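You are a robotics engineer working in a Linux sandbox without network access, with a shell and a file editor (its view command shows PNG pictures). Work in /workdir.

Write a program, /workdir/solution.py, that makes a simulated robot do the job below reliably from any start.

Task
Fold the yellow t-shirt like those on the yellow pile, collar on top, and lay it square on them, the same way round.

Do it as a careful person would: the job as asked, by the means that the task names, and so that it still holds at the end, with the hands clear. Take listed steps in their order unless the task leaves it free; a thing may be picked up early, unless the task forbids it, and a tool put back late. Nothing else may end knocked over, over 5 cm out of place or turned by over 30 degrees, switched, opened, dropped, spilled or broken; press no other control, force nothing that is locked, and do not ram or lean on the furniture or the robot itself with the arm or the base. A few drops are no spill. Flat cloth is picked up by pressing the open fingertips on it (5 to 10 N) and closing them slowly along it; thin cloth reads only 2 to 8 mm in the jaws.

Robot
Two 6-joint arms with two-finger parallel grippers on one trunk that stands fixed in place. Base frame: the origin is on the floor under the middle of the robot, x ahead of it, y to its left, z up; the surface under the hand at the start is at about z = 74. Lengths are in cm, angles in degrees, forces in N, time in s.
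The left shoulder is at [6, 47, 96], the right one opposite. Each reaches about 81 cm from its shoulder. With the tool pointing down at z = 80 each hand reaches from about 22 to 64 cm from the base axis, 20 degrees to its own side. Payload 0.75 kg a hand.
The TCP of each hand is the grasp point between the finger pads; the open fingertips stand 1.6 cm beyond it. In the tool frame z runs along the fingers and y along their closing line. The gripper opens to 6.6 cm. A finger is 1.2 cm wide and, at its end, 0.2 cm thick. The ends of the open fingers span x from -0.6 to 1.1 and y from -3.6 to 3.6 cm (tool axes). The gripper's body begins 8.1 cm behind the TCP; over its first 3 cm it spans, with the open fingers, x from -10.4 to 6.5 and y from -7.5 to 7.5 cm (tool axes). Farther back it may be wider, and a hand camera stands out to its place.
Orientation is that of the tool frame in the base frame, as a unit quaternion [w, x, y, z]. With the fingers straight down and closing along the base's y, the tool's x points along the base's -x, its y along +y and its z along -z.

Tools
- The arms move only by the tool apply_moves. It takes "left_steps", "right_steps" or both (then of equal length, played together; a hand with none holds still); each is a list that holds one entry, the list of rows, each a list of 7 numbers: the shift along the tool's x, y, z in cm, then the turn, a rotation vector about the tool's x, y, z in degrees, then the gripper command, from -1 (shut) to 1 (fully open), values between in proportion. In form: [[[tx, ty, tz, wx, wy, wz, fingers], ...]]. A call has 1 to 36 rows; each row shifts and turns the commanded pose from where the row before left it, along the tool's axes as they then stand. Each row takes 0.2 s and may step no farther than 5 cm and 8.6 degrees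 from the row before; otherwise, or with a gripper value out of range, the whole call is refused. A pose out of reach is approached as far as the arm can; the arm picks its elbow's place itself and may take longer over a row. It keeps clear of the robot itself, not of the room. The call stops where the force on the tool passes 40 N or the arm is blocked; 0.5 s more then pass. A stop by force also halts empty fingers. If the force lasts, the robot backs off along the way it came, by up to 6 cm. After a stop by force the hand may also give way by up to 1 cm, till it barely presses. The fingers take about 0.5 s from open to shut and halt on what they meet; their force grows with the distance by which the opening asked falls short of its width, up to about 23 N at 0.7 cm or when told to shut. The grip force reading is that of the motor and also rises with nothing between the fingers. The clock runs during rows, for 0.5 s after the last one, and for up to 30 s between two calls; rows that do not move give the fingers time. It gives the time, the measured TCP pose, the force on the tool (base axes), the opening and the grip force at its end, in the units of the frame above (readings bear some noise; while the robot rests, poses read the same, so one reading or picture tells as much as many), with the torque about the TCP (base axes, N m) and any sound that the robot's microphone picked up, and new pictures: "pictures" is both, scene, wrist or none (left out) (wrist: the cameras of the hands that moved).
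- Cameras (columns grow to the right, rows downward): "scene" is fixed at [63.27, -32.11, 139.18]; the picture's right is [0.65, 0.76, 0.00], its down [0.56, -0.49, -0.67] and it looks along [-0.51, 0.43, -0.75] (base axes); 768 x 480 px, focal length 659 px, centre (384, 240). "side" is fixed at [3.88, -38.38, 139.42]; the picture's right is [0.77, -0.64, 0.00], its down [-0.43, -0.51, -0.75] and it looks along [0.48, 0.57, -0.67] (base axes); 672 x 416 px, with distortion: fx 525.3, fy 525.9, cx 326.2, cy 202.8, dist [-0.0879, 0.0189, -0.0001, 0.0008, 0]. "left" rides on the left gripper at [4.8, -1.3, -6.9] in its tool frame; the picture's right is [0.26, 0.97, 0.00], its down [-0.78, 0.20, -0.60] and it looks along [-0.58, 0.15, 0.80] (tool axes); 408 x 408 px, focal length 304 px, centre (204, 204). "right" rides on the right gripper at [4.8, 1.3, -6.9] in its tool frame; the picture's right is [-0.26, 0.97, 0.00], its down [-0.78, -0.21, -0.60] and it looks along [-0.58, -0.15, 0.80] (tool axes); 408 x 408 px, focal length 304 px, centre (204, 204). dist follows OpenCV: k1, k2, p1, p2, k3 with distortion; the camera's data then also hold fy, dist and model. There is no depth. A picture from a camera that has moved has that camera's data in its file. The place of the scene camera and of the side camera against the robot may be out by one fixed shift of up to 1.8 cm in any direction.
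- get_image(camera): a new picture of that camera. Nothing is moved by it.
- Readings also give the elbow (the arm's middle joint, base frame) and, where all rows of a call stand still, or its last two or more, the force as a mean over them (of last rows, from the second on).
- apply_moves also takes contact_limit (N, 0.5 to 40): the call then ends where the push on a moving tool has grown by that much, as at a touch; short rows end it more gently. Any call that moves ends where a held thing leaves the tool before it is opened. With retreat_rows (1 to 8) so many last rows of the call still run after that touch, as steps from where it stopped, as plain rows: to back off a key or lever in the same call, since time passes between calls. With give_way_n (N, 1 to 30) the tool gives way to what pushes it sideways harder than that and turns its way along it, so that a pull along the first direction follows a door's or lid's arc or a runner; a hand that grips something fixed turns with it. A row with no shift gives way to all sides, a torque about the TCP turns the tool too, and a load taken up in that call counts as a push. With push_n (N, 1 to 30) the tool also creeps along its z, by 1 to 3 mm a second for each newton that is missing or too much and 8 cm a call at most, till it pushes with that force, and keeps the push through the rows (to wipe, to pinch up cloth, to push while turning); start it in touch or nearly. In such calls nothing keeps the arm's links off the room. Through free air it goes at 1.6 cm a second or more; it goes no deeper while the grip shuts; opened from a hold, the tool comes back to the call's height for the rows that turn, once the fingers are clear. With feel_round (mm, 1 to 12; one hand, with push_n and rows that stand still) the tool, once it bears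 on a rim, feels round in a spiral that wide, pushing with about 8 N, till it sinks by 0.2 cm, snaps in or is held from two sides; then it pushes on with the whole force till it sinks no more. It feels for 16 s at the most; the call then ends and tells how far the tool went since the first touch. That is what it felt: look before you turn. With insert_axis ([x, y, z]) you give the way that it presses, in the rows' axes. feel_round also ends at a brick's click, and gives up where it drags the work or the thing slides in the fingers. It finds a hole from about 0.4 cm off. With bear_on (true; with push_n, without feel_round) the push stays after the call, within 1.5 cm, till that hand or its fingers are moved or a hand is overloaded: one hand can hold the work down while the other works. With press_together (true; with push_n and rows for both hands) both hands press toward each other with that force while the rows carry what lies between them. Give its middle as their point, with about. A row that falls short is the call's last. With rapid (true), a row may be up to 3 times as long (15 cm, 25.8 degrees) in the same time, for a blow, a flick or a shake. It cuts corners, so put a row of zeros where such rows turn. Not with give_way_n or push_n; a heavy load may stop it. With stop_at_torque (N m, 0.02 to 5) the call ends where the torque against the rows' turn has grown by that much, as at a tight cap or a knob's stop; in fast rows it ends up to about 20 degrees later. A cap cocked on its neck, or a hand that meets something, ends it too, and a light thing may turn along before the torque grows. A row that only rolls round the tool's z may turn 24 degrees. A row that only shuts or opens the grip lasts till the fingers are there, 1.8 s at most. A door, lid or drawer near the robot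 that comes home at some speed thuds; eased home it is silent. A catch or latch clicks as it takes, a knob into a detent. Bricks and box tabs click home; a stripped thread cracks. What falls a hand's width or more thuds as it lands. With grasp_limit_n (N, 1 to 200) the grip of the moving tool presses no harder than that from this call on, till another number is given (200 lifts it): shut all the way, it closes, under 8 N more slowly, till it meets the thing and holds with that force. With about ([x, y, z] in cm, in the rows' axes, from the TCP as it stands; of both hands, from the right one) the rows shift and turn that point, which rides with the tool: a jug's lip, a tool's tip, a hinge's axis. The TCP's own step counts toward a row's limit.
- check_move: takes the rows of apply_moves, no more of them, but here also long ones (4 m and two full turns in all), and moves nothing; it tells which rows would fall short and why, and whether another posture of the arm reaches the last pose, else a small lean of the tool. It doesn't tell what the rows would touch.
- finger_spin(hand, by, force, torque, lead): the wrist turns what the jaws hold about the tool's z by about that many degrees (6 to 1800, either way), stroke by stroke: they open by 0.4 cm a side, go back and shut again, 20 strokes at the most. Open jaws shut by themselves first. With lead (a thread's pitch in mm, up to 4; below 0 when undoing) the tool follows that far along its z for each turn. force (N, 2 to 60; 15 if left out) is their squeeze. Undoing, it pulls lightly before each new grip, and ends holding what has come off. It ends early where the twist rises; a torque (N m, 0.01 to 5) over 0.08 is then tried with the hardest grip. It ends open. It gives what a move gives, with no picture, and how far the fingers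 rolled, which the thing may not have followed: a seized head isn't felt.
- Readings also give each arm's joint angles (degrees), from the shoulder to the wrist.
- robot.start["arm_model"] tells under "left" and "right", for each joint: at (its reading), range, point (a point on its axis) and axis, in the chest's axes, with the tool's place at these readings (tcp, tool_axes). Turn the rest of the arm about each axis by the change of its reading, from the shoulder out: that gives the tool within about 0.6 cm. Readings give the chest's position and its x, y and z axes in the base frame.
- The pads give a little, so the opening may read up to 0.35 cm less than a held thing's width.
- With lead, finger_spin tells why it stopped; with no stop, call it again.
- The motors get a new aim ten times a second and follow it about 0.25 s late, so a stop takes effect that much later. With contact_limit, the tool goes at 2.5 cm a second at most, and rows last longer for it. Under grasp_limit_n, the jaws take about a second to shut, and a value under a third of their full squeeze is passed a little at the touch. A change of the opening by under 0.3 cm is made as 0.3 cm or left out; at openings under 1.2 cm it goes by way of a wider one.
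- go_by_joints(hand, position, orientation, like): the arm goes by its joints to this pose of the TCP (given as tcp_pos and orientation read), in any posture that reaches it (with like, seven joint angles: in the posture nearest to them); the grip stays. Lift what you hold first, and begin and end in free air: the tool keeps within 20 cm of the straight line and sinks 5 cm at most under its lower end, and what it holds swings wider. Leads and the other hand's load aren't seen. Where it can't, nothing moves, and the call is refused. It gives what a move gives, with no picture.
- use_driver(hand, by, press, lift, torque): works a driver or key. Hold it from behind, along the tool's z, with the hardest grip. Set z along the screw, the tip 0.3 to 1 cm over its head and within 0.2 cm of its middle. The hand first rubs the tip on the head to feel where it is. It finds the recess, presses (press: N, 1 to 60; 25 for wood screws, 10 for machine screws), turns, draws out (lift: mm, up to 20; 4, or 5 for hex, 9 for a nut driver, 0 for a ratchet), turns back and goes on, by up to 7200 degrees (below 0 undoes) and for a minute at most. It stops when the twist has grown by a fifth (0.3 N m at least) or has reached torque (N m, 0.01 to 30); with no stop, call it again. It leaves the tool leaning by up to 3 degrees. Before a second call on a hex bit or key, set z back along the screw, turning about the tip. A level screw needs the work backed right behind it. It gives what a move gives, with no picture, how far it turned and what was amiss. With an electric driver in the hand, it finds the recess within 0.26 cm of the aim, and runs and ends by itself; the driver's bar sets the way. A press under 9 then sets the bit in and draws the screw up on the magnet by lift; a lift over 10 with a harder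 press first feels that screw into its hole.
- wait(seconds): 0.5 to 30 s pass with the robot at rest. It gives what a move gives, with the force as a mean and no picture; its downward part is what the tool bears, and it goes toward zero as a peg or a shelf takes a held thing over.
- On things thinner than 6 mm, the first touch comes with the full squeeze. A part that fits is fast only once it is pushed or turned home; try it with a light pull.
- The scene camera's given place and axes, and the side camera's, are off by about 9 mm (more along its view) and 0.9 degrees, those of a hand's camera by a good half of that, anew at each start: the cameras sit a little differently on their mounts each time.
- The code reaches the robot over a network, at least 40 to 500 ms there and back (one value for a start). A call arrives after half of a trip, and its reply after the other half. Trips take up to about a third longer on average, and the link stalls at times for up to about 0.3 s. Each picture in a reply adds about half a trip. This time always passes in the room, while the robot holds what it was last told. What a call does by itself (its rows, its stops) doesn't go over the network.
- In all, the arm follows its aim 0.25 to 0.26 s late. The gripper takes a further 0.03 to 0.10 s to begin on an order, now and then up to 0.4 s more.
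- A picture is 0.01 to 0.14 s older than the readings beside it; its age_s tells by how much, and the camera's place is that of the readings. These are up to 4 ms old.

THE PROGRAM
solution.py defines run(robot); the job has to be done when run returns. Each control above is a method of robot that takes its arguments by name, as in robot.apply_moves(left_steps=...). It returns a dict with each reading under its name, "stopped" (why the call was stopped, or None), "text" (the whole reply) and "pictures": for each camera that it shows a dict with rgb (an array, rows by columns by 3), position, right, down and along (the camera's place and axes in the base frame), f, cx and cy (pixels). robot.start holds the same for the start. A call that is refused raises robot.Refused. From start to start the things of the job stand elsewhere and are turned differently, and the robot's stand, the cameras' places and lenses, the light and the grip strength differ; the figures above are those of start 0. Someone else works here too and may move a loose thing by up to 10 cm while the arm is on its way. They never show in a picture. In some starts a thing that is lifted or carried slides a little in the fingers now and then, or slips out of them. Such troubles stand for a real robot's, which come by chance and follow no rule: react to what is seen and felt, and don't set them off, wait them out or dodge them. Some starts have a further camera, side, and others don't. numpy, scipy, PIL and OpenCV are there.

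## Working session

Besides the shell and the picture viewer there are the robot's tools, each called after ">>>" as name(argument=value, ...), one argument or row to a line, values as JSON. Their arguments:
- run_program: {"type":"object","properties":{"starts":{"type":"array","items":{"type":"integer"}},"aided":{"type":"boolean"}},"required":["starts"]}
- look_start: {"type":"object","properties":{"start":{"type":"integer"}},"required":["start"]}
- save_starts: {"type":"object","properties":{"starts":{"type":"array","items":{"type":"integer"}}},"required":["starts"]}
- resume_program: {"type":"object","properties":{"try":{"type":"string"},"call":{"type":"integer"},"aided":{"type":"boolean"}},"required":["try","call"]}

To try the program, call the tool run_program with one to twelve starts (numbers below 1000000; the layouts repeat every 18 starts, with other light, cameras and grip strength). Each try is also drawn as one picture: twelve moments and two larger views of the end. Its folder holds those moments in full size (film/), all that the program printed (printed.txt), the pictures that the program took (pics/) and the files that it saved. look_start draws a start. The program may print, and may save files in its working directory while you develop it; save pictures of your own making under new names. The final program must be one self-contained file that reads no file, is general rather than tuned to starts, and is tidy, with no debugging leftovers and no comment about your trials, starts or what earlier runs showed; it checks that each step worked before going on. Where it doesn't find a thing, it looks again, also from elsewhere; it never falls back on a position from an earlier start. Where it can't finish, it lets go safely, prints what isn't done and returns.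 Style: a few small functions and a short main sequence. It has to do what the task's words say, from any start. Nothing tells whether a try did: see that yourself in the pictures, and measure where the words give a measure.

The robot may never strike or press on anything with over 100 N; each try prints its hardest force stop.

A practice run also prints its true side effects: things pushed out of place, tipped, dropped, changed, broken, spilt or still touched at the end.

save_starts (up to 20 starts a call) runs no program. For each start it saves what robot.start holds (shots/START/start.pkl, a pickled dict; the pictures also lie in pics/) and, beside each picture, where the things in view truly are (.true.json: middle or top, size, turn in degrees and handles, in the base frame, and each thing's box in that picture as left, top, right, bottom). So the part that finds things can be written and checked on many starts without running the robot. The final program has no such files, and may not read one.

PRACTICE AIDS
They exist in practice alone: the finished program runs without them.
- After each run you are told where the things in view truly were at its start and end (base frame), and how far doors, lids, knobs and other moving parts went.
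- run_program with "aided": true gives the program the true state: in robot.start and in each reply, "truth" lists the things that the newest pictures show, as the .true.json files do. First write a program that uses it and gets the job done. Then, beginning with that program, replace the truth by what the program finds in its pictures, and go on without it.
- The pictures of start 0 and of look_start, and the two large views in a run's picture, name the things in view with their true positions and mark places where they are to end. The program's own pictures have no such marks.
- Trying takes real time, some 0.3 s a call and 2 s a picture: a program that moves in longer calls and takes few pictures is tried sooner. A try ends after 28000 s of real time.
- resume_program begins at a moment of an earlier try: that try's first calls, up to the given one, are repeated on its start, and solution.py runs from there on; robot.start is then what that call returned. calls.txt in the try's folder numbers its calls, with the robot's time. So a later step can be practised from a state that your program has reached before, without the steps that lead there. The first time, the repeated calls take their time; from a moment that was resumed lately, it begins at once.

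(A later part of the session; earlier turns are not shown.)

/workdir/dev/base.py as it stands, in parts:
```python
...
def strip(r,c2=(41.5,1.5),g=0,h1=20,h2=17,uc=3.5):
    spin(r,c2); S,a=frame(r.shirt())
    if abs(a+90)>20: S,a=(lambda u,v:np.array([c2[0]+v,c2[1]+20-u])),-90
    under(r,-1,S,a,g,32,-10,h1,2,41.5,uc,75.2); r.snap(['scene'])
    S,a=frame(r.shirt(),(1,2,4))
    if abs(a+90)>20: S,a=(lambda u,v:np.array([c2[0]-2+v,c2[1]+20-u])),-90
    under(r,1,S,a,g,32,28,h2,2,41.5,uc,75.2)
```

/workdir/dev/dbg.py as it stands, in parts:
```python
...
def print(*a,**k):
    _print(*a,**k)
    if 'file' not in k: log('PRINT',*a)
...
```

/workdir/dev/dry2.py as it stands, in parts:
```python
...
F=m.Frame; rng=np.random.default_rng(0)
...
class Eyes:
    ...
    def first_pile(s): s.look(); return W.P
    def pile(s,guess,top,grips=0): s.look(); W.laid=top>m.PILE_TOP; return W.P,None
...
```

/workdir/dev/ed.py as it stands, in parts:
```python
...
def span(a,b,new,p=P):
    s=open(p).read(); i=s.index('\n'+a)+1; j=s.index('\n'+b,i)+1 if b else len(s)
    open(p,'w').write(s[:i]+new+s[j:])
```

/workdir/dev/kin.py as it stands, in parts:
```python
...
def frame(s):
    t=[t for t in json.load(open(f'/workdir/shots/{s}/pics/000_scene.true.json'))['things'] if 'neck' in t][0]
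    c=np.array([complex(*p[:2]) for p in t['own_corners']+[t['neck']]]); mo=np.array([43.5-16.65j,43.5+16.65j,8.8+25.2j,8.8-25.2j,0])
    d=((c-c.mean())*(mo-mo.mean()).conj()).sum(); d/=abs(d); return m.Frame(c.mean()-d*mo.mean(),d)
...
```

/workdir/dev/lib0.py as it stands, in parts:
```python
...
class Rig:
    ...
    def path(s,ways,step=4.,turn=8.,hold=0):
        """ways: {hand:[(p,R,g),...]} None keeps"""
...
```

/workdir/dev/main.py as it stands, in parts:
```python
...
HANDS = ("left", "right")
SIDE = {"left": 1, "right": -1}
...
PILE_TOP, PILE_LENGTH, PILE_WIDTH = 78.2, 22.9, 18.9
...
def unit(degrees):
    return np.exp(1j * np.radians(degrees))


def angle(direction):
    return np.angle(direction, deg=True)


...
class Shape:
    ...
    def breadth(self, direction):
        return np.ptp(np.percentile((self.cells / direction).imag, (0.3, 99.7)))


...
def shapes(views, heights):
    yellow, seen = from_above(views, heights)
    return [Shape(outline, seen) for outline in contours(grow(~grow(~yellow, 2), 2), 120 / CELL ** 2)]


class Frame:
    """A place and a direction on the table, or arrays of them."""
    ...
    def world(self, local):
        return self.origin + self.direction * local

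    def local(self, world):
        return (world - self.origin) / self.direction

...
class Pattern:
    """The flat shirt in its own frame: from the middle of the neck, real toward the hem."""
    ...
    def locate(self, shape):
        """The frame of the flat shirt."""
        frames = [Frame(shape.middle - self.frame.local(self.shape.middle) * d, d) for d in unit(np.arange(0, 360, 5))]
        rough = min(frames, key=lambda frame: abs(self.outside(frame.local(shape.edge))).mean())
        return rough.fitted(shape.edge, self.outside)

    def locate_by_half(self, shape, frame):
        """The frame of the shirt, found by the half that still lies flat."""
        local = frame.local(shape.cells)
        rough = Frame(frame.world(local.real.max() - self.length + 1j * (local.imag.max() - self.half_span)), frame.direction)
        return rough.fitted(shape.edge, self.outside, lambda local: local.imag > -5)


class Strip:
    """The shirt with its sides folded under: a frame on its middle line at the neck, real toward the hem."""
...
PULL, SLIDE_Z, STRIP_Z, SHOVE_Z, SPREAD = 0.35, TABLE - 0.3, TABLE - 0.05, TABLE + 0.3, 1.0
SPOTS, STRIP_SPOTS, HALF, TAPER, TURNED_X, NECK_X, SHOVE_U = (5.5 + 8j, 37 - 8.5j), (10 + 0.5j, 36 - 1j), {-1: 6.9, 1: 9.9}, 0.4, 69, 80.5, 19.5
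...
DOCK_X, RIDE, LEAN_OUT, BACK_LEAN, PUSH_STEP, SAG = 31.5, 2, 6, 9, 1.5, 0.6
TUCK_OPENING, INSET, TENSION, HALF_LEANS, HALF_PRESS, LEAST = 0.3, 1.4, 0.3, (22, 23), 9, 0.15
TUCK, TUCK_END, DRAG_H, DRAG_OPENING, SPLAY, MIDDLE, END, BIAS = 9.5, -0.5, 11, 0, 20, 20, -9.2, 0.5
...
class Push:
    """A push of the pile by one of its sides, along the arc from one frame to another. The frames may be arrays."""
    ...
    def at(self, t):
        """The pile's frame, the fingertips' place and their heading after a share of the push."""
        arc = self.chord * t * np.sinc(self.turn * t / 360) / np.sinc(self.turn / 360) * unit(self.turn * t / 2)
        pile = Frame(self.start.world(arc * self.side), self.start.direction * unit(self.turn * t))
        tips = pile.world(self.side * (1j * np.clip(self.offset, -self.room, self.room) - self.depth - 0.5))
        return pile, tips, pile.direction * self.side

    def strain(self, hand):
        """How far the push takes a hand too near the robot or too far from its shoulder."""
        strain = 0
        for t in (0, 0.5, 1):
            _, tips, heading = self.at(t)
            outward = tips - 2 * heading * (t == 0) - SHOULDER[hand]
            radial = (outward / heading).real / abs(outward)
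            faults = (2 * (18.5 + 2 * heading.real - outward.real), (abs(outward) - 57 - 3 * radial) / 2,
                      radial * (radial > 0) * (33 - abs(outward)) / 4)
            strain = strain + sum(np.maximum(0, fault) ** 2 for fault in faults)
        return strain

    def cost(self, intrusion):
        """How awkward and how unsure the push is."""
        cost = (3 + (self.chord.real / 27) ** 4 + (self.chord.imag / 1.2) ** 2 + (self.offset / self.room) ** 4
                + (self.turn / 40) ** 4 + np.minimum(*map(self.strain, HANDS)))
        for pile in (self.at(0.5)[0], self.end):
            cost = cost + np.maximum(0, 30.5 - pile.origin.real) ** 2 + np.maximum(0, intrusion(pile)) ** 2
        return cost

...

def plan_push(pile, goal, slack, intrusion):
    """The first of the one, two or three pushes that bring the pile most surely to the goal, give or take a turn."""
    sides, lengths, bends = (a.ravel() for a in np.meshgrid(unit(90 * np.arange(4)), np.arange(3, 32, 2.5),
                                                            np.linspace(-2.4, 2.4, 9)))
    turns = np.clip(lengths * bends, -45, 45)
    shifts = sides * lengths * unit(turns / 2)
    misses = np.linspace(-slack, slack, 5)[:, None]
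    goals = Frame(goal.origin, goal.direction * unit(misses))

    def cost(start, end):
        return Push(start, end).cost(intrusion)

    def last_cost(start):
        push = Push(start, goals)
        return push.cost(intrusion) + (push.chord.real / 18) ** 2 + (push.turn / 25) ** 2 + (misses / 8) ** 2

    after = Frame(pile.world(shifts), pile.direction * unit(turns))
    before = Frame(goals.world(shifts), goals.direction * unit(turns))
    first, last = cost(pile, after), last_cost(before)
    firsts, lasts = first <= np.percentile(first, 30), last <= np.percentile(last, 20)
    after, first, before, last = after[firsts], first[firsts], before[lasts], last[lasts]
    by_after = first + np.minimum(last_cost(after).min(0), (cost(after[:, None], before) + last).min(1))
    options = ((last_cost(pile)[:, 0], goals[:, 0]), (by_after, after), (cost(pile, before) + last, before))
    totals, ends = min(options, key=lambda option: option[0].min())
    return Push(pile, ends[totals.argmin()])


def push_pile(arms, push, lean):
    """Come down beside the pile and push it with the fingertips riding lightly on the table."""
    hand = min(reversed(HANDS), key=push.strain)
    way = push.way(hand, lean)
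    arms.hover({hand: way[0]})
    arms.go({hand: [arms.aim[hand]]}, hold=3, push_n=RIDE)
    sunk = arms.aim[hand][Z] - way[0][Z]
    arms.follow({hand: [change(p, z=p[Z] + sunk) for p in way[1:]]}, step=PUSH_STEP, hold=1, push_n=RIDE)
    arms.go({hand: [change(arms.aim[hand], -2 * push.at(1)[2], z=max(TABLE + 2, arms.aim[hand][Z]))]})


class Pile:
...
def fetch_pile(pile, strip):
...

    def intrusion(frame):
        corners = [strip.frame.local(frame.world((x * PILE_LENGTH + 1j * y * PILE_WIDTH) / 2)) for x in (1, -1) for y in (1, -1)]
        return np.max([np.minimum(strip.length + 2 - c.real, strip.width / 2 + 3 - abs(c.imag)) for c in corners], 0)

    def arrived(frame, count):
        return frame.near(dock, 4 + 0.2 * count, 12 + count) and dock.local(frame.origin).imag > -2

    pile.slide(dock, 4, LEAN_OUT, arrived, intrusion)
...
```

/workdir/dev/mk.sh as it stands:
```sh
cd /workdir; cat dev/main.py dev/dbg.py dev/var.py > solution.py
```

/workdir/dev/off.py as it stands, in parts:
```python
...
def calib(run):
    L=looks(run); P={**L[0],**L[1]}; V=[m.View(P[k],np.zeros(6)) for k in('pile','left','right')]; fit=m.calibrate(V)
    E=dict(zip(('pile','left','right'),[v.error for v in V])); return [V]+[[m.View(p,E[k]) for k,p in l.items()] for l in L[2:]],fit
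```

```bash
    return '/'.join([f.name for f in traceback.extract_stack() if f.name not in('run','send','go','_send','caller','_run','<module>','follow','views_','main','<lambda>','search','_push','_hover','_pile','_cloth','look','_fitted') and 'solution' in f.filename][-3:])
def _send(s,path,options,old=Arms.send):
    tag=caller(); err=''; D.calls+=1
    for h,ps in path.items():
        J=np.array([joints(h,p) for p in [s.aim[h]]+ps])
        if J[:,2].max()>59.8 or abs(J[:,5]).max()>168 or J[:,4].max()>122 or abs(np.diff(J[:,[3,5]],axis=0)).max()>25 or J[:,1].max()>69 or J[:,6].min()<21.5: log('LIMIT',tag,h,J.min(0),J.max(0))
    want={h:ps[-1] for h,ps in path.items()}
    try: return old(s,path,options)
    except Trouble as e: err=str(e)[:170]; raise
    finally:
        D.truth=s.reply.get('truth') or D.truth
        sh=re.search(r'\\w+ hand out of reach.*',s.reply['text']); err+=sh[0][:200] if sh else ''
        for h in path: log(f"{D.calls:3d} {tag} t={s.reply['time_s']:.0f} {h[0]}",want[h],'off',(s.reading(h,want[h])-want[h])[:6],'F',np.array(s.reply[h+'_contact_force']),'w',s.width(h),err and 'ERR '+err)
        if options.get('pictures')=='both': log('SNAP',D.calls,[(t['neck'],t['own_corners']) if 'neck' in t else (t['centre'][:2],t['yaw']) for t in s.reply.get('truth',[]) if 'shirt' in t['name']])
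        if tag.endswith('shut_on') and want[h][GRIP]<-.9: log('PINCH',{h[0]:s.width(h) for h in path})
Arms.send=_send
''',P)
span('def _pile(','def profile(','''def _match(views,guess,top,sweep=45,old=match_pile):
    F,sc=old(views,guess,top,sweep); log('PILE',f'{sc:.2f} {F.origin:.1f} {angle(F.direction):.1f}'); return F,sc
match_pile=_match
def _calib(views,old=calibrate):
    r=old(views); log('CALIB',round(r,2),*[v.error for v in views]); return r
calibrate=_calib
''',P)
span('def _cloth(','def _hover(','''def _cloth(s,grips=(1,),old=Eyes.cloth):
    S=old(s,grips); v=np.ptp(S.cells.imag)>np.ptp(S.cells.real)-8; F=Frame(S.middle,-1j if v else -1); L=F.local(S.cells)
    profile(S,Frame(F.world(L.real.min()+1.5),F.direction)); log('BREADTH',round(S.breadth(F.direction),1)); return S
Eyes.cloth=_cloth
def _strip(s,*a,old=Strip.__init__,**k):
    old(s,*a,**k); log('STRIP',f'{s.frame.origin:.1f} {angle(-s.frame.direction):.1f} L {s.length:.1f} w {s.width:.1f}')
Strip.__init__=_strip
def _push(old,arms,p,lean):
    log('PUSH',min(reversed(HANDS),key=p.strain)[0],f'{p.start.origin:.1f} {angle(p.start.direction):.0f} > {p.end.origin:.1f} {angle(p.end.direction):.0f} chord {p.chord:.1f} off {p.offset:.1f} cost {p.cost(lambda p:0):.1f}'); old(arms,p,lean)
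wrap('push_pile',_push)
_print=print
def print(*a,**k):
    _print(*a,**k)
    if 'file' not in k: log('PRINT',*a)
''',P)
rep("74.5 if 'pile' not in caller()[-5:] else 78.7","74.5 if 'pile' not in caller()[-5:] or 'first_look' in caller() else 78.7",P)
rep("def views_(s,*names,old=Eyes.views,**k):\n    V=old(s,*names,**k)","def views_(s,*a,old=Eyes.views,**k):\n    V=old(s,*a,**k)",P)
open('/workdir/dev/var.py','w').write('VARIANTS={}\n')
P='/workdir/dev/dry2.py'
span('class Eyes:','pp=m.push','''class Eyes:
    def __init__(s,A): s.A=A
    def look(s): s.A.rise(); s.A.go({h:[np.array(m.LOOK[h],float)] for h in m.HANDS})
    def first_look(s):
        s.look(); p=W(); p.frame=F(W.N,m.unit(3)); p.length=43.5; p.shoulder=.6; p.half_span=25; W.k=0; W.laid=0
        W.y=W.N.imag+1; W.y+=np.clip(1-W.y,-4.5,4.5)
        p.locate=lambda *a:F(44.5+1j*(W.y+21.7),m.unit(-88)); p.locate_by_half=lambda *a:F(41+1j*(W.y+21.7),m.unit(-88))
        for h in m.HANDS: s.A.wrist_offsets[h]=rng.uniform(-1,1,3)*[7,3,3]
        return p
    def cloth(s,grips=0):
        s.look(); W.k+=1
        W.S=rect(*{3:(F(43+1j*W.y,1j),43,18),4:(F(m.TURNED_X-21+0j,1),42,18),5:(F(m.NECK_X-22+0j,1),42,18),6:(F(m.NECK_X-18.5+0j,1),33,18)}.get(W.k,(F(45+0j,1j),44,18))); return W.S
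    def first_pile(s): s.look(); return W.P
    def pile(s,guess,top,grips=0): s.look(); W.laid=top>m.PILE_TOP; return W.P,None
m.Eyes=Eyes; m.shapes=lambda *a:[rect(W.P,22,18) if W.laid else W.S]
''',P)
rep("m.box(l,w)(F.local(m.GRID))<0","(abs(F.local(m.GRID).real)<l/2)&(abs(F.local(m.GRID).imag)<w/2)",P)
rep("lambda s,h:2","lambda s,h:.5",P)
rep("'LIMIT|=='","'LIMIT|==|PRINT'",P); rep("s/|LIMIT/\\\\nLIMIT/g","s/|LIMIT/\\\\nLIMIT/g; s/|PRINT/\\\\nPRINT/g",P)
E
cat dev/fake.py | head -30; sh dev/mk.sh; time python3 dev/dry2.py $(seq 0 17) 2>&1 | cut -c1-230
```

```text
import pickle,json,glob,sys,numpy as np,importlib.util,os,copy
from scipy.spatial.transform import Rotation as Rot
class Fake:
    class Refused(Exception): pass
    def __init__(s,n):
        s.start=pickle.load(open(f'/workdir/shots/{n}/start.pkl','rb'))
        s.start['truth']=json.load(open(f'/workdir/shots/{n}/pics/000_scene.true.json'))['things']
        s.st=dict(s.start)
    def apply_moves(s,left_steps=None,right_steps=None,**kw):
        d=dict(s.st)
        for h,rows in(('left',left_steps),('right',right_steps)):
            if not rows: continue
            q=d[h+'_orientation']; R=Rot.from_quat([*q[1:],q[0]]); p=np.array(d[h+'_tcp_pos'])
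            assert len(rows[0])<=36
            for r in rows[0]:
                assert np.linalg.norm(r[:3])<=5 and np.linalg.norm(r[3:6])<=8.6 and abs(r[6])<=1,r
                p=p+R.apply(r[:3]); R=R*Rot.from_rotvec(r[3:6],degrees=True)
            q=R.as_quat(); d[h+'_orientation']=[q[3],*q[:3]]; d[h+'_tcp_pos']=list(p); n=len(rows[0])
        d['time_s']+=n*.2+.5; s.st=d; return d
    def get_image(s,camera): return s.st
if __name__=='__main__':
    sp=importlib.util.spec_from_file_location('s','/workdir/solution.py'); m=importlib.util.module_from_spec(sp); sp.loader.exec_module(m)
    os.chdir('/tmp')
    for n in sys.argv[1:]: m.run(Fake(int(n)))
== 0 37.2 -45.5 33  32-15/-10(c6)  31-0/4(c4)  33-18/12(c3)  41-43/29(c4)  37-45/33(c3)  1s
== 1 42.4 -41.2 -31  30-36/-15(c3)  31-11/6(c4)  32/-1(c3)  36-17/33(c5)  42-30/20(c3)  45-42/-2(c3)  47-31/-18(c3)  43-41/-30(c3)  1s
== 2 34.1 -44 15  32-17/-4(c4)  31-1/6(c3)
LIMIT lay_on_pile/drag_onto left [ 61.9   9.9  35.1  -2.6  19.5 -26.8  21.2] [64.1 18.1 38.9 27.1 34.4 -5.3 23.3]
LIMIT drag_onto/release/release left [ 64.1   5.9  35.1  14.2  19.5 -26.8  21. ] [ 64.4  18.1  37.3  27.1  35.5 -11.8  21.2]
LIMIT lay_on_pile/rise left [ 64.4   5.9  37.3  14.2  35.5 -11.8  21. ] [ 64.4   5.9  37.3  14.2  35.5 -11.8  21. ]
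LIMIT lay_on_pile left [ 55.4  -5.7  37.3 -14.3  35.5 -40.3  21. ] [ 64.4   5.9  50.9  14.2 108.  -11.8  24.1]  31-16/-4(c3)  34-35/12(c3)  33-44/9(c4)  1s
== 3 44.6 -45.1 -23  32-40/-15(c3)  35-15/7(c4)  32-1/1(c5)  37-15/41(c5)  45-33/2(c4)  45-45/-17(c4)  1s
== 4 57.6 -51.8 -27  65-43/-53(c4)  27-13/-26(c66)  29+5/1(c7)  31-0/2(c6)
LIMIT lay_on_pile/drag_onto left [ 61.1   8.9  34.4  -1.4  20.4 -29.   21.5] [63.  17.1 38.3 28.7 33.8 -6.6 23.4]
LIMIT drag_onto/release/release left [ 63.    4.6  34.4  15.   20.4 -29.   21.2] [ 63.5  17.1  36.7  28.7  36.3 -12.9  21.5]
LIMIT lay_on_pile/rise left [ 63.5   4.6  36.7  15.   36.3 -12.9  21.2] [ 63.5   4.6  36.7  15.   36.3 -12.9  21.2]
LIMIT lay_on_pile left [ 55.4  -5.8  36.7 -14.3  36.3 -40.3  21.2] [ 63.5   4.6  50.9  15.  108.  -12.9  24.1]  37-17/36(c5)  47-36/25(c4)  50-49/-9(c5)  58-52/-22(c5)  1s
== 5 38.7 -43.3 -27  31-41/-17(c3)  33-14/9(c4)  32+1/4(c3)  35-16/27(c3)  40-35/0(c4)  39-43/-23(c4)  1s
== 6 50.4 -37.5 14  39-17/37(c4)  32+3/2(c4)  36-14/34(c4)  45-29/38(c3)  50-37/18(c3)  1s
== 7 46 -45 19  35-15/15(c5)  33-1/3(c4)  36-17/23(c3)  43-35/20(c3)  46-44/20(c3)  1s
== 8 39.8 -42.4 -30  31-39/-18(c3)  32-15/7(c4)  31-1/2(c3)  36-16/30(c4)  39-37/-3(c4)  39-41/-24(c7)  1s
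== 9 44.9 -42.2 -24  34-39/-13(c3)  33-15/12(c4)  32+1/2(c3)  37-15/37(c4)  44-31/12(c4)  44-43/-20(c4)  1s
== 10 37.8 -45.2 -19  37-21/23(c5)  31+2/3(c3)  35-15/25(c3)  40-36/2(c4)  38-46/-19(c4)  1s
== 11 58.3 -47.7 1  53-30/32(c5)  50-26/41(c4)  33+9/13(c8)  30+8/10(c3)  31-0/-0(c3)  36-15/27(c4)  45-31/31(c3)  50-49/-1(c4)  58-48/-1(c4)  1s
== 12 41.6 -41.2 8  35-16/23(c4)  32/3(c3)  33-15/22(c3)  40-34/18(c3)  42-41/7(c3)  1s
== 13 35.8 -37.7 32  30-12/-7(c5)  31-1/-3(c3)  33-16/16(c3)  41-35/28(c3)  36-38/33(c3)  1s
== 14 37.1 -38.7 2  33-16/14(c4)  32/-3(c3)  33-19/14(c4)  38-38/5(c3)  1s
== 15 51.7 -41.6 -23  58-33/-46(c4)  53-25/-59(c8)  30-9/-20(c7)  32-0/-3(c3)
LIMIT put_pile_back/slide/push_pile left [73.  49.1 52.9 -9.2 47.6 20.1 20.9] [73.7 53.3 54.9 -8.5 51.2 21.6 22. ]  36-15/33(c4)
LIMIT put_pile_back/slide/rise left [73.7 39.4 52.9 -9.2 47.6 18.8 20.9] [73.7 49.1 54.5 -7.6 63.3 21.6 20.9]
LIMIT put_pile_back/slide left [ 55.4  -5.7  49.8 -14.3  63.3 -40.3  20.9] [ 73.7  39.4  54.5  -5.5 108.   18.8  24. ]  42-38/-14(c6)  51-41/-22(c4)  1s
== 16 39 -47.8 -13  35-18/20(c5)  31-1/5(c3)  35-16/23(c3)  40-37/-0(c4)  40-48/-12(c3)  1s
== 17 36.3 -45 -28  32-43/-20(c3)  33-18/11(c4)  32-0/-5(c3)
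LIMIT drag_onto/release/release right [ 63.7   6.2  35.4  11.8  20.4 -29.2  21. ] [ 64.6  18.3  37.6  25.6  36.1 -13.   21.5]
LIMIT lay_on_pile/rise right [ 64.6   6.2  37.6  11.8  36.1 -13.   21. ] [ 64.6   6.2  37.6  11.8  36.1 -13.   21. ]
LIMIT lay_on_pile right [ 55.4  -5.7  37.6 -14.3  36.1 -40.3  21. ] [ 64.6   6.2  50.9  11.8 108.  -13.   24. ]  34-15/22(c4)  38-37/-6(c4)  36-44/-19(c3)  1s|
real	0m19.190s
user	0m18.575s
sys	0m0.731s
```

```bash
cd /workdir && python3 - <<'E'
import sys; sys.path.insert(0,'/workdir/dev'); from ed import *
span('def plan_push(','def push_pile(','''def plan_push(pile, goal, slack, intrusion):
    """The first of up to four pushes that bring the pile most surely to the goal, give or take a slight turn."""
    sides, lengths, bends = (a.ravel() for a in np.meshgrid(unit(90 * np.arange(4)), np.arange(3, 32, 2.5),
                                                            np.linspace(-2.4, 2.4, 9)))
    turns = np.clip(lengths * bends, -45, 45)
    arcs = sides * lengths * unit(turns / 2)
    misses = np.linspace(-slack, slack, 5)
    via, to_go = Frame(np.full(5, goal.origin), goal.direction * unit(misses)), (misses / 8) ** 2
    x, y, azimuth = (a.ravel() for a in np.meshgrid(np.arange(32, 60, 4.5), np.arange(-55, -9, 4.5), np.arange(-40, 41, 10)))
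    stages = (Frame(via[:, None].world(arcs).ravel(), (via.direction[:, None] * unit(turns)).ravel()),
              Frame(x + 1j * y, unit(azimuth)), Frame(pile.world(arcs), pile.direction * unit(turns)))

    def totals(start):
        push = Push(start, via)
        unsure = ((push.chord.real / 18) ** 2 + (push.turn / 25) ** 2) * (via.origin == goal.origin)
        return push.cost(intrusion) + unsure + to_go

    for stage in stages:
        least = totals(stage[:, None]).min(1)
        best = least.argsort()[:400]
        via = Frame(np.r_[via.origin, stage.origin[best]], np.r_[via.direction, stage.direction[best]])
        to_go = np.r_[to_go, least[best]]
    return Push(pile, via[totals(pile).argmin()])


''')
rep("+ (self.turn / 40) ** 4 + np.minimum(*map(self.strain, HANDS)))","+ (self.turn / 40) ** 4 + 10 * (self.side.real < -0.5) + np.minimum(*map(self.strain, HANDS)))")
rep('"""How awkward and how unsure the push is."""','"""How awkward and how unsure the push is. The collar end is soft, and best not pushed on."""')
rep("radial * (radial > 0) * (33 - abs(outward)) / 4)","radial * (radial > 0) * (33 - abs(outward)) / 4, -17.5 - outward.imag * -SIDE[hand])")
rep("-17.5 - outward.imag * -SIDE[hand])","outward.imag * SIDE[hand] - 18)")
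rep("strip.width / 2 + 3 - abs(c.imag)","strip.width / 2 + 5 - abs(c.imag)")
E
sh dev/mk.sh; time python3 dev/dry2.py $(seq 0 17) 2>&1 | grep -v '^LIMIT \(lay\|drag\).*\]$' | sed 's/^LIMIT.*\] //' | cut -c1-230
```

```text
== 0 37.2 -45.5 33  32-15/-10(c6)  31-0/4(c4)  30-16/-8(c3)  34-41/28(c5)  37-45/33(c4)  4s
== 1 42.4 -41.2 -31  45-31/-5(c4)  45-40/9(c3)  37-14/31(c4)  31/6(c4)
 36-16/28(c3)  43-35/4(c4)  41-43/-15(c4)  5s
== 2 34.1 -44 15  30-15/-1(c4)  32-1/-5(c4)  30-19/4(c3)  34-44/14(c4)  3s
== 3 44.6 -45.1 -23  47-35/6(c4)  39-19/40(c4)  32-2/8(c4)
 36-14/29(c3)  43-34/12(c5)  44-48/-12(c4)  45-45/-24(c4)  5s
== 4 57.6 -51.8 -27  56-54/-19(c3)  57-44/8(c9)  43-23/55(c6)  31-8/11(c5)  31-0/0(c5)  35-16/31(c4)  47-32/34(c3)  51-49/-9(c5)  57-52/-21(c5)  6s
== 5 38.7 -43.3 -27  41-36/-6(c4)  37-15/35(c4)  32-1/5(c4)  36-16/24(c3)  40-35/-4(c4)  38-43/-21(c3)  4s
== 6 50.4 -37.5 14  40-19/40(c4)  31+1/3(c5)
 35-14/30(c4)  45-27/40(c3)  50-37/16(c4)  4s
== 7 46 -45 19  35-18/14(c4)  32-0/1(c4)  35-15/19(c3)  45-40/27(c4)  46-45/16(c3)  4s
== 8 39.8 -42.4 -30  37-48/-16(c4)  36-24/15(c4)  32+1/3(c4)  37-15/29(c4)  42-35/-0(c4)  40-42/-23(c5)  4s
== 9 44.9 -42.2 -24  43-45/-16(c3)  41-27/32(c6)  32-8/9(c4)  31-1/2(c3)  33-9/14(c3)  40-29/22(c3)  41-41/-16(c6)  45-42/-22(c5)  5s
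== 10 37.8 -45.2 -19  37-21/20(c5)  32+1/2(c4)  36-15/26(c3)  39-38/-10(c4)  37-45/-18(c4)  4s
== 11 58.3 -47.7 1  50-29/37(c6)  30+8/15(c9)  31+1/3(c3)  35-17/23(c3)  41-33/31(c3)  49-51/22(c3)  58-49/9(c4)  5s
== 12 41.6 -41.2 8  36-18/24(c4)  32-3/5(c3)  32-0/-1(c3)  35-17/20(c3)  41-40/5(c4)  4s
== 13 35.8 -37.7 32  31-13/-11(c5)  32+1/2(c3)  31-15/-7(c3)  33-32/18(c4)  36-38/26(c3)  4s
== 14 37.1 -38.7 2  34-14/14(c4)  31-1/4(c3)  34-17/16(c4)  36-37/1(c4)  3s
== 15 51.7 -41.6 -23  51-47/-7(c4)  49-35/23(c4)  40-22/40(c3)  31-2/8(c4)  31/4(c3)  35-15/34(c4)  40-37/-8(c5)  51-42/-25(c6)  6s
== 16 39 -47.8 -13  37-17/22(c5)  32-0/5(c4)  36-14/21(c3)  40-37/-1(c4)  39-49/-9(c3)  4s
== 17 36.3 -45 -28  38-26/14(c5)  32-13/20(c3)  31/0(c4)  34-18/25(c3)  38-37/1(c4)  36-46/-21(c5)  4s|
real	1m17.381s
user	1m11.069s
sys	0m6.511s
```

```bash
cd /workdir && python3 - <<'E'
import sys; sys.path.insert(0,'/workdir/dev'); from ed import *
rep("(push.turn / 25) ** 2) *","(push.turn / (12 + slack)) ** 2) *")
E
sh dev/mk.sh; cat > /tmp/t1.py <<'E'
import sys,time; sys.path.insert(0,'/workdir/dev'); from off import *
os.chdir('/tmp'); m.log=lambda *a:0
for s in (1,4,11,13,15,7):
    V,fit=calib(f'019_start{s}'); t=time.time()
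    big=lambda vs,z=74.6: max([q for q in m.shapes(vs,[z]) if abs(q.middle.imag)<25],key=lambda q:q.area)
    P=m.Pattern(big(V[0][1:],74.3)); F=P.locate(big(V[1])); S1=big(V[2]); G=P.locate_by_half(S1,F); S2=big(V[3])
    st=[m.Strip(S2.cells,G.direction),m.Strip(big(V[4]+V[5]).cells,-1-1j),m.Strip(big(V[6]+V[7]).cells,part=(15,42)),m.Strip(big(V[8]+V[9]).cells,part=(4,26))]
    class A: pass
    e=m.Eyes(A); e.views=lambda *a:V[10]; H=e.first_pile()
    f=lambda F:f'{F.origin:.1f},{m.angle(F.direction):.0f}'
    print(s,f'{fit:.1f} span {P.half_span:.1f}',f(F),f(G),f'br {S1.breadth(F.direction):.1f} {S2.breadth(G.direction):.1f}',[f(q.frame)+f' {q.length:.0f}' for q in st],f(H),f'{time.time()-t:.1f}s')
E
python3 /tmp/t1.py; python3 dev/dry2.py 1 3 6 9 11 4 2>&1 | grep -v '^LIMIT \(lay\|drag\).*\]$' | sed 's/^LIMIT.*\] //' | cut -c1-230
```

```text
1 0.5 span 26.3 45.6+23.4j,-89 41.1+22.5j,-88 br 31.3 18.1 ['44.7+22.0j,-89 43', '68.0+0.4j,179 43', '77.0+0.4j,-180 42', '75.0+0.5j,-179 33'] 42.2-41.7j,-32 0.4s
4 0.4 span 25.9 43.9+18.9j,-87 41.9+17.2j,-90 br 33.9 20.5 ['43.7+16.2j,-89 42', '68.4-1.3j,177 43', '76.5+0.3j,-179 42', '75.0-0.3j,-179 34'] 56.9-51.5j,-25 0.4s
11 0.4 span 25.5 46.0+15.8j,-89 41.8+15.5j,-87 br 31.8 18.7 ['45.2+15.7j,-88 42', '68.7+0.2j,-179 42', '77.6+0.9j,-177 42', '75.0-1.3j,179 32'] 57.3-48.1j,3 0.4s
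13 0.5 span 25.8 42.8+24.6j,-86 40.9+23.6j,-89 br 32.8 20.0 ['42.7+22.8j,-87 42', '67.5+0.9j,179 42', '76.8-0.9j,177 41', '75.5+0.4j,-180 34'] 35.6-38.2j,31 0.4s
15 0.5 span 25.2 43.6+22.1j,-87 41.3+21.8j,-90 br 32.1 18.3 ['43.4+21.3j,-88 41', '68.3+0.8j,-180 42', '76.0-1.1j,176 40', '75.9-1.4j,174 33'] 51.0-40.7j,-22 0.4s
7 0.4 span 25.6 45.1+22.3j,-87 40.6+21.0j,-85 br 31.4 19.1 ['44.6+21.2j,-86 42', '68.5+1.8j,-177 42', '77.0-0.1j,179 41', '75.3+0.3j,179 33'] 45.5-44.5j,19 0.4s
== 1 42.4 -41.2 -31  41-44/-25(c3)  40-28/30(c9)  30-6/4(c4)  31-0/-0(c4)  35-15/27(c4)  42-32/17(c3)  42-44/-18(c5)  5s
== 3 44.6 -45.1 -23  47-35/3(c4)  41-20/42(c4)  33+2/7(c5)  39-15/29(c3)  45-36/6(c4)  45-44/-15(c4)  4s
== 6 50.4 -37.5 14  41-20/38(c4)  31+2/12(c4)
 38-14/33(c3)  49-32/26(c3)  50-37/15(c5)  4s
== 9 44.9 -42.2 -24  44-45/-17(c3)  43-28/29(c6)  31+2/5(c6)
 38-14/40(c4)  45-32/3(c4)  45-42/-18(c4)  4s
== 11 58.3 -47.7 1  51-27/40(c6)  29+9/13(c9)  31/0(c4)  34-13/24(c3)  42-28/36(c3)  50-47/8(c4)  59-47/2(c5)  5s
== 4 57.6 -51.8 -27  56-54/-21(c3)  57-47/-1(c10)  50-27/44(c6)  32+7/22(c7)  29+13/10(c3)  32/5(c4)  37-15/28(c4)  46-33/31(c3)  50-50/-10(c5)  57-52/-22(c4)  7s|
```

```bash
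cd /workdir && python3 - <<'E'
import sys; sys.path.insert(0,'/workdir/dev'); from ed import *
span('    def intrusion(frame):','    def arrived(','''    def intrusion(frame):
        edge = [frame.local(strip.frame.world(strip.length - u + 0.5j * v * strip.width))
                for u, v in ((0, -1), (0, 0), (0, 1), (7, 1), (14, 1), (21, 1))]
        overlaps = [np.minimum(PILE_LENGTH / 2 + 2.5 - abs(p.real), PILE_WIDTH / 2 + 5 - abs(p.imag)) for p in edge]
        return np.max([*overlaps, dock.local(frame.origin).imag - 1], 0)

''')
rep("for pile in (self.at(0.5)[0], self.end):","for pile in (self.at(0.4)[0], self.at(0.7)[0], self.end):")
open('/workdir/dev/var.py','w').write('''SNAP=dict(pictures='both')
VARIANTS={0:dict(BACK_LEAN=12,LEAN_OUT=12),1:dict(),2:dict(PULL=0.6,SHOVE_Z=74.6,SPREAD=.7),3:dict(BACK_LEAN=12,LEAN_OUT=9,TUCK=9,HALF_PRESS=7),4:dict(PULL=0.6),5:dict(BACK_LEAN=15,LEAN_OUT=15,SPREAD=1.5),
 6:dict(BACK_LEAN=6,DRAG_OPENING=0.3),7:dict(TUCK_OPENING=0,HALF={-1:7.3,1:10.1}),9:dict(BACK_LEAN=12,LEAN_OUT=12,TUCK=10,TUCK_END=0),11:dict(SHOVE_Z=74.0,SPREAD=1.5),
 13:dict(INSET=1.0,TENSION=0.6,BACK_LEAN=15,LEAN_OUT=15),16:dict(INSET=1.8,TENSION=0.8,DRAG_OPENING=0.3,BACK_LEAN=12)}
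''')
E
sh dev/mk.sh; python3 dev/dry2.py 0 1 2 3 4 5 6 7 9 11 13 16 2>&1 | grep -v '^LIMIT \(lay\|drag\).*\]$' | sed 's/^LIMIT.*\] //' | cut -c1-230; cp dev/main.py dev/main_021.py
```

```text
== 0 37.2 -45.5 33  33-33/8(c3)  31-11/0(c4)  30-0/-4(c3)  30-18/6(c4)  34-37/21(c4)  38-46/27(c3)  5s
== 1 42.4 -41.2 -31  40-46/-18(c4)  39-28/26(c5)  32-10/12(c4)  32-1/3(c3)  37-15/31(c4)  41-43/-9(c6)  42-44/-18(c3)  6s
== 2 34.1 -44 15  32-17/-4(c4)  31-1/6(c3)
 31-16/-4(c3)  34-35/12(c3)  33-44/9(c4)  4s
== 3 44.6 -45.1 -23  43-48/-16(c3)  42-32/29(c6)  35-19/26(c3)  32-5/4(c3)  31+1/-0(c3)  37-17/30(c4)  44-34/10(c4)  44-46/-19(c4)  7s
== 4 57.6 -51.8 -27  59-49/-23(c3)  57-54/-9(c4)  53-37/36(c11)  42-25/56(c3)  33-9/12(c6)  32/-2(c3)  36-15/32(c4)  46-31/29(c3)  49-50/-7(c4)  58-52/-18(c4)  8s
== 5 38.7 -43.3 -27  38-46/-19(c3)  37-29/24(c5)  31-7/1(c4)  31-0/-1(c3)  35-16/28(c4)  39-36/-10(c4)  39-43/-21(c4)  6s
== 6 50.4 -37.5 14  43-24/51(c4)  37-19/41(c4)  31-6/5(c5)  31-0/-0(c3)  34-15/27(c4)  42-27/43(c3)  51-38/20(c4)  6s
== 7 46 -45 19  36-27/30(c3)  32-8/-1(c4)  31/1(c3)
 33-15/17(c3)  41-32/27(c3)  47-45/20(c3)  5s
== 9 44.9 -42.2 -24  43-48/-12(c4)  40-28/37(c5)  33-8/3(c4)  31-0/-2(c4)  35-15/23(c4)  41-32/20(c3)  42-46/-7(c5)  42-41/-19(c4)  6s
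== 11 58.3 -47.7 1  50-29/49(c8)  41-23/63(c3)  32-10/8(c8)  32-0/-1(c3)  35-16/27(c4)  45-31/37(c3)  52-49/15(c4)  59-48/6(c3)  6s
== 13 35.8 -37.7 32  31-16/-5(c5)  31-2/0(c3)  31-18/-1(c3)  35-36/23(c3)  3s
== 16 39 -47.8 -13  36-27/27(c4)  32-8/-10(c4)  32-0/2(c4)  35-15/21(c3)  39-40/5(c4)  38-47/-13(c4)  5s|
```

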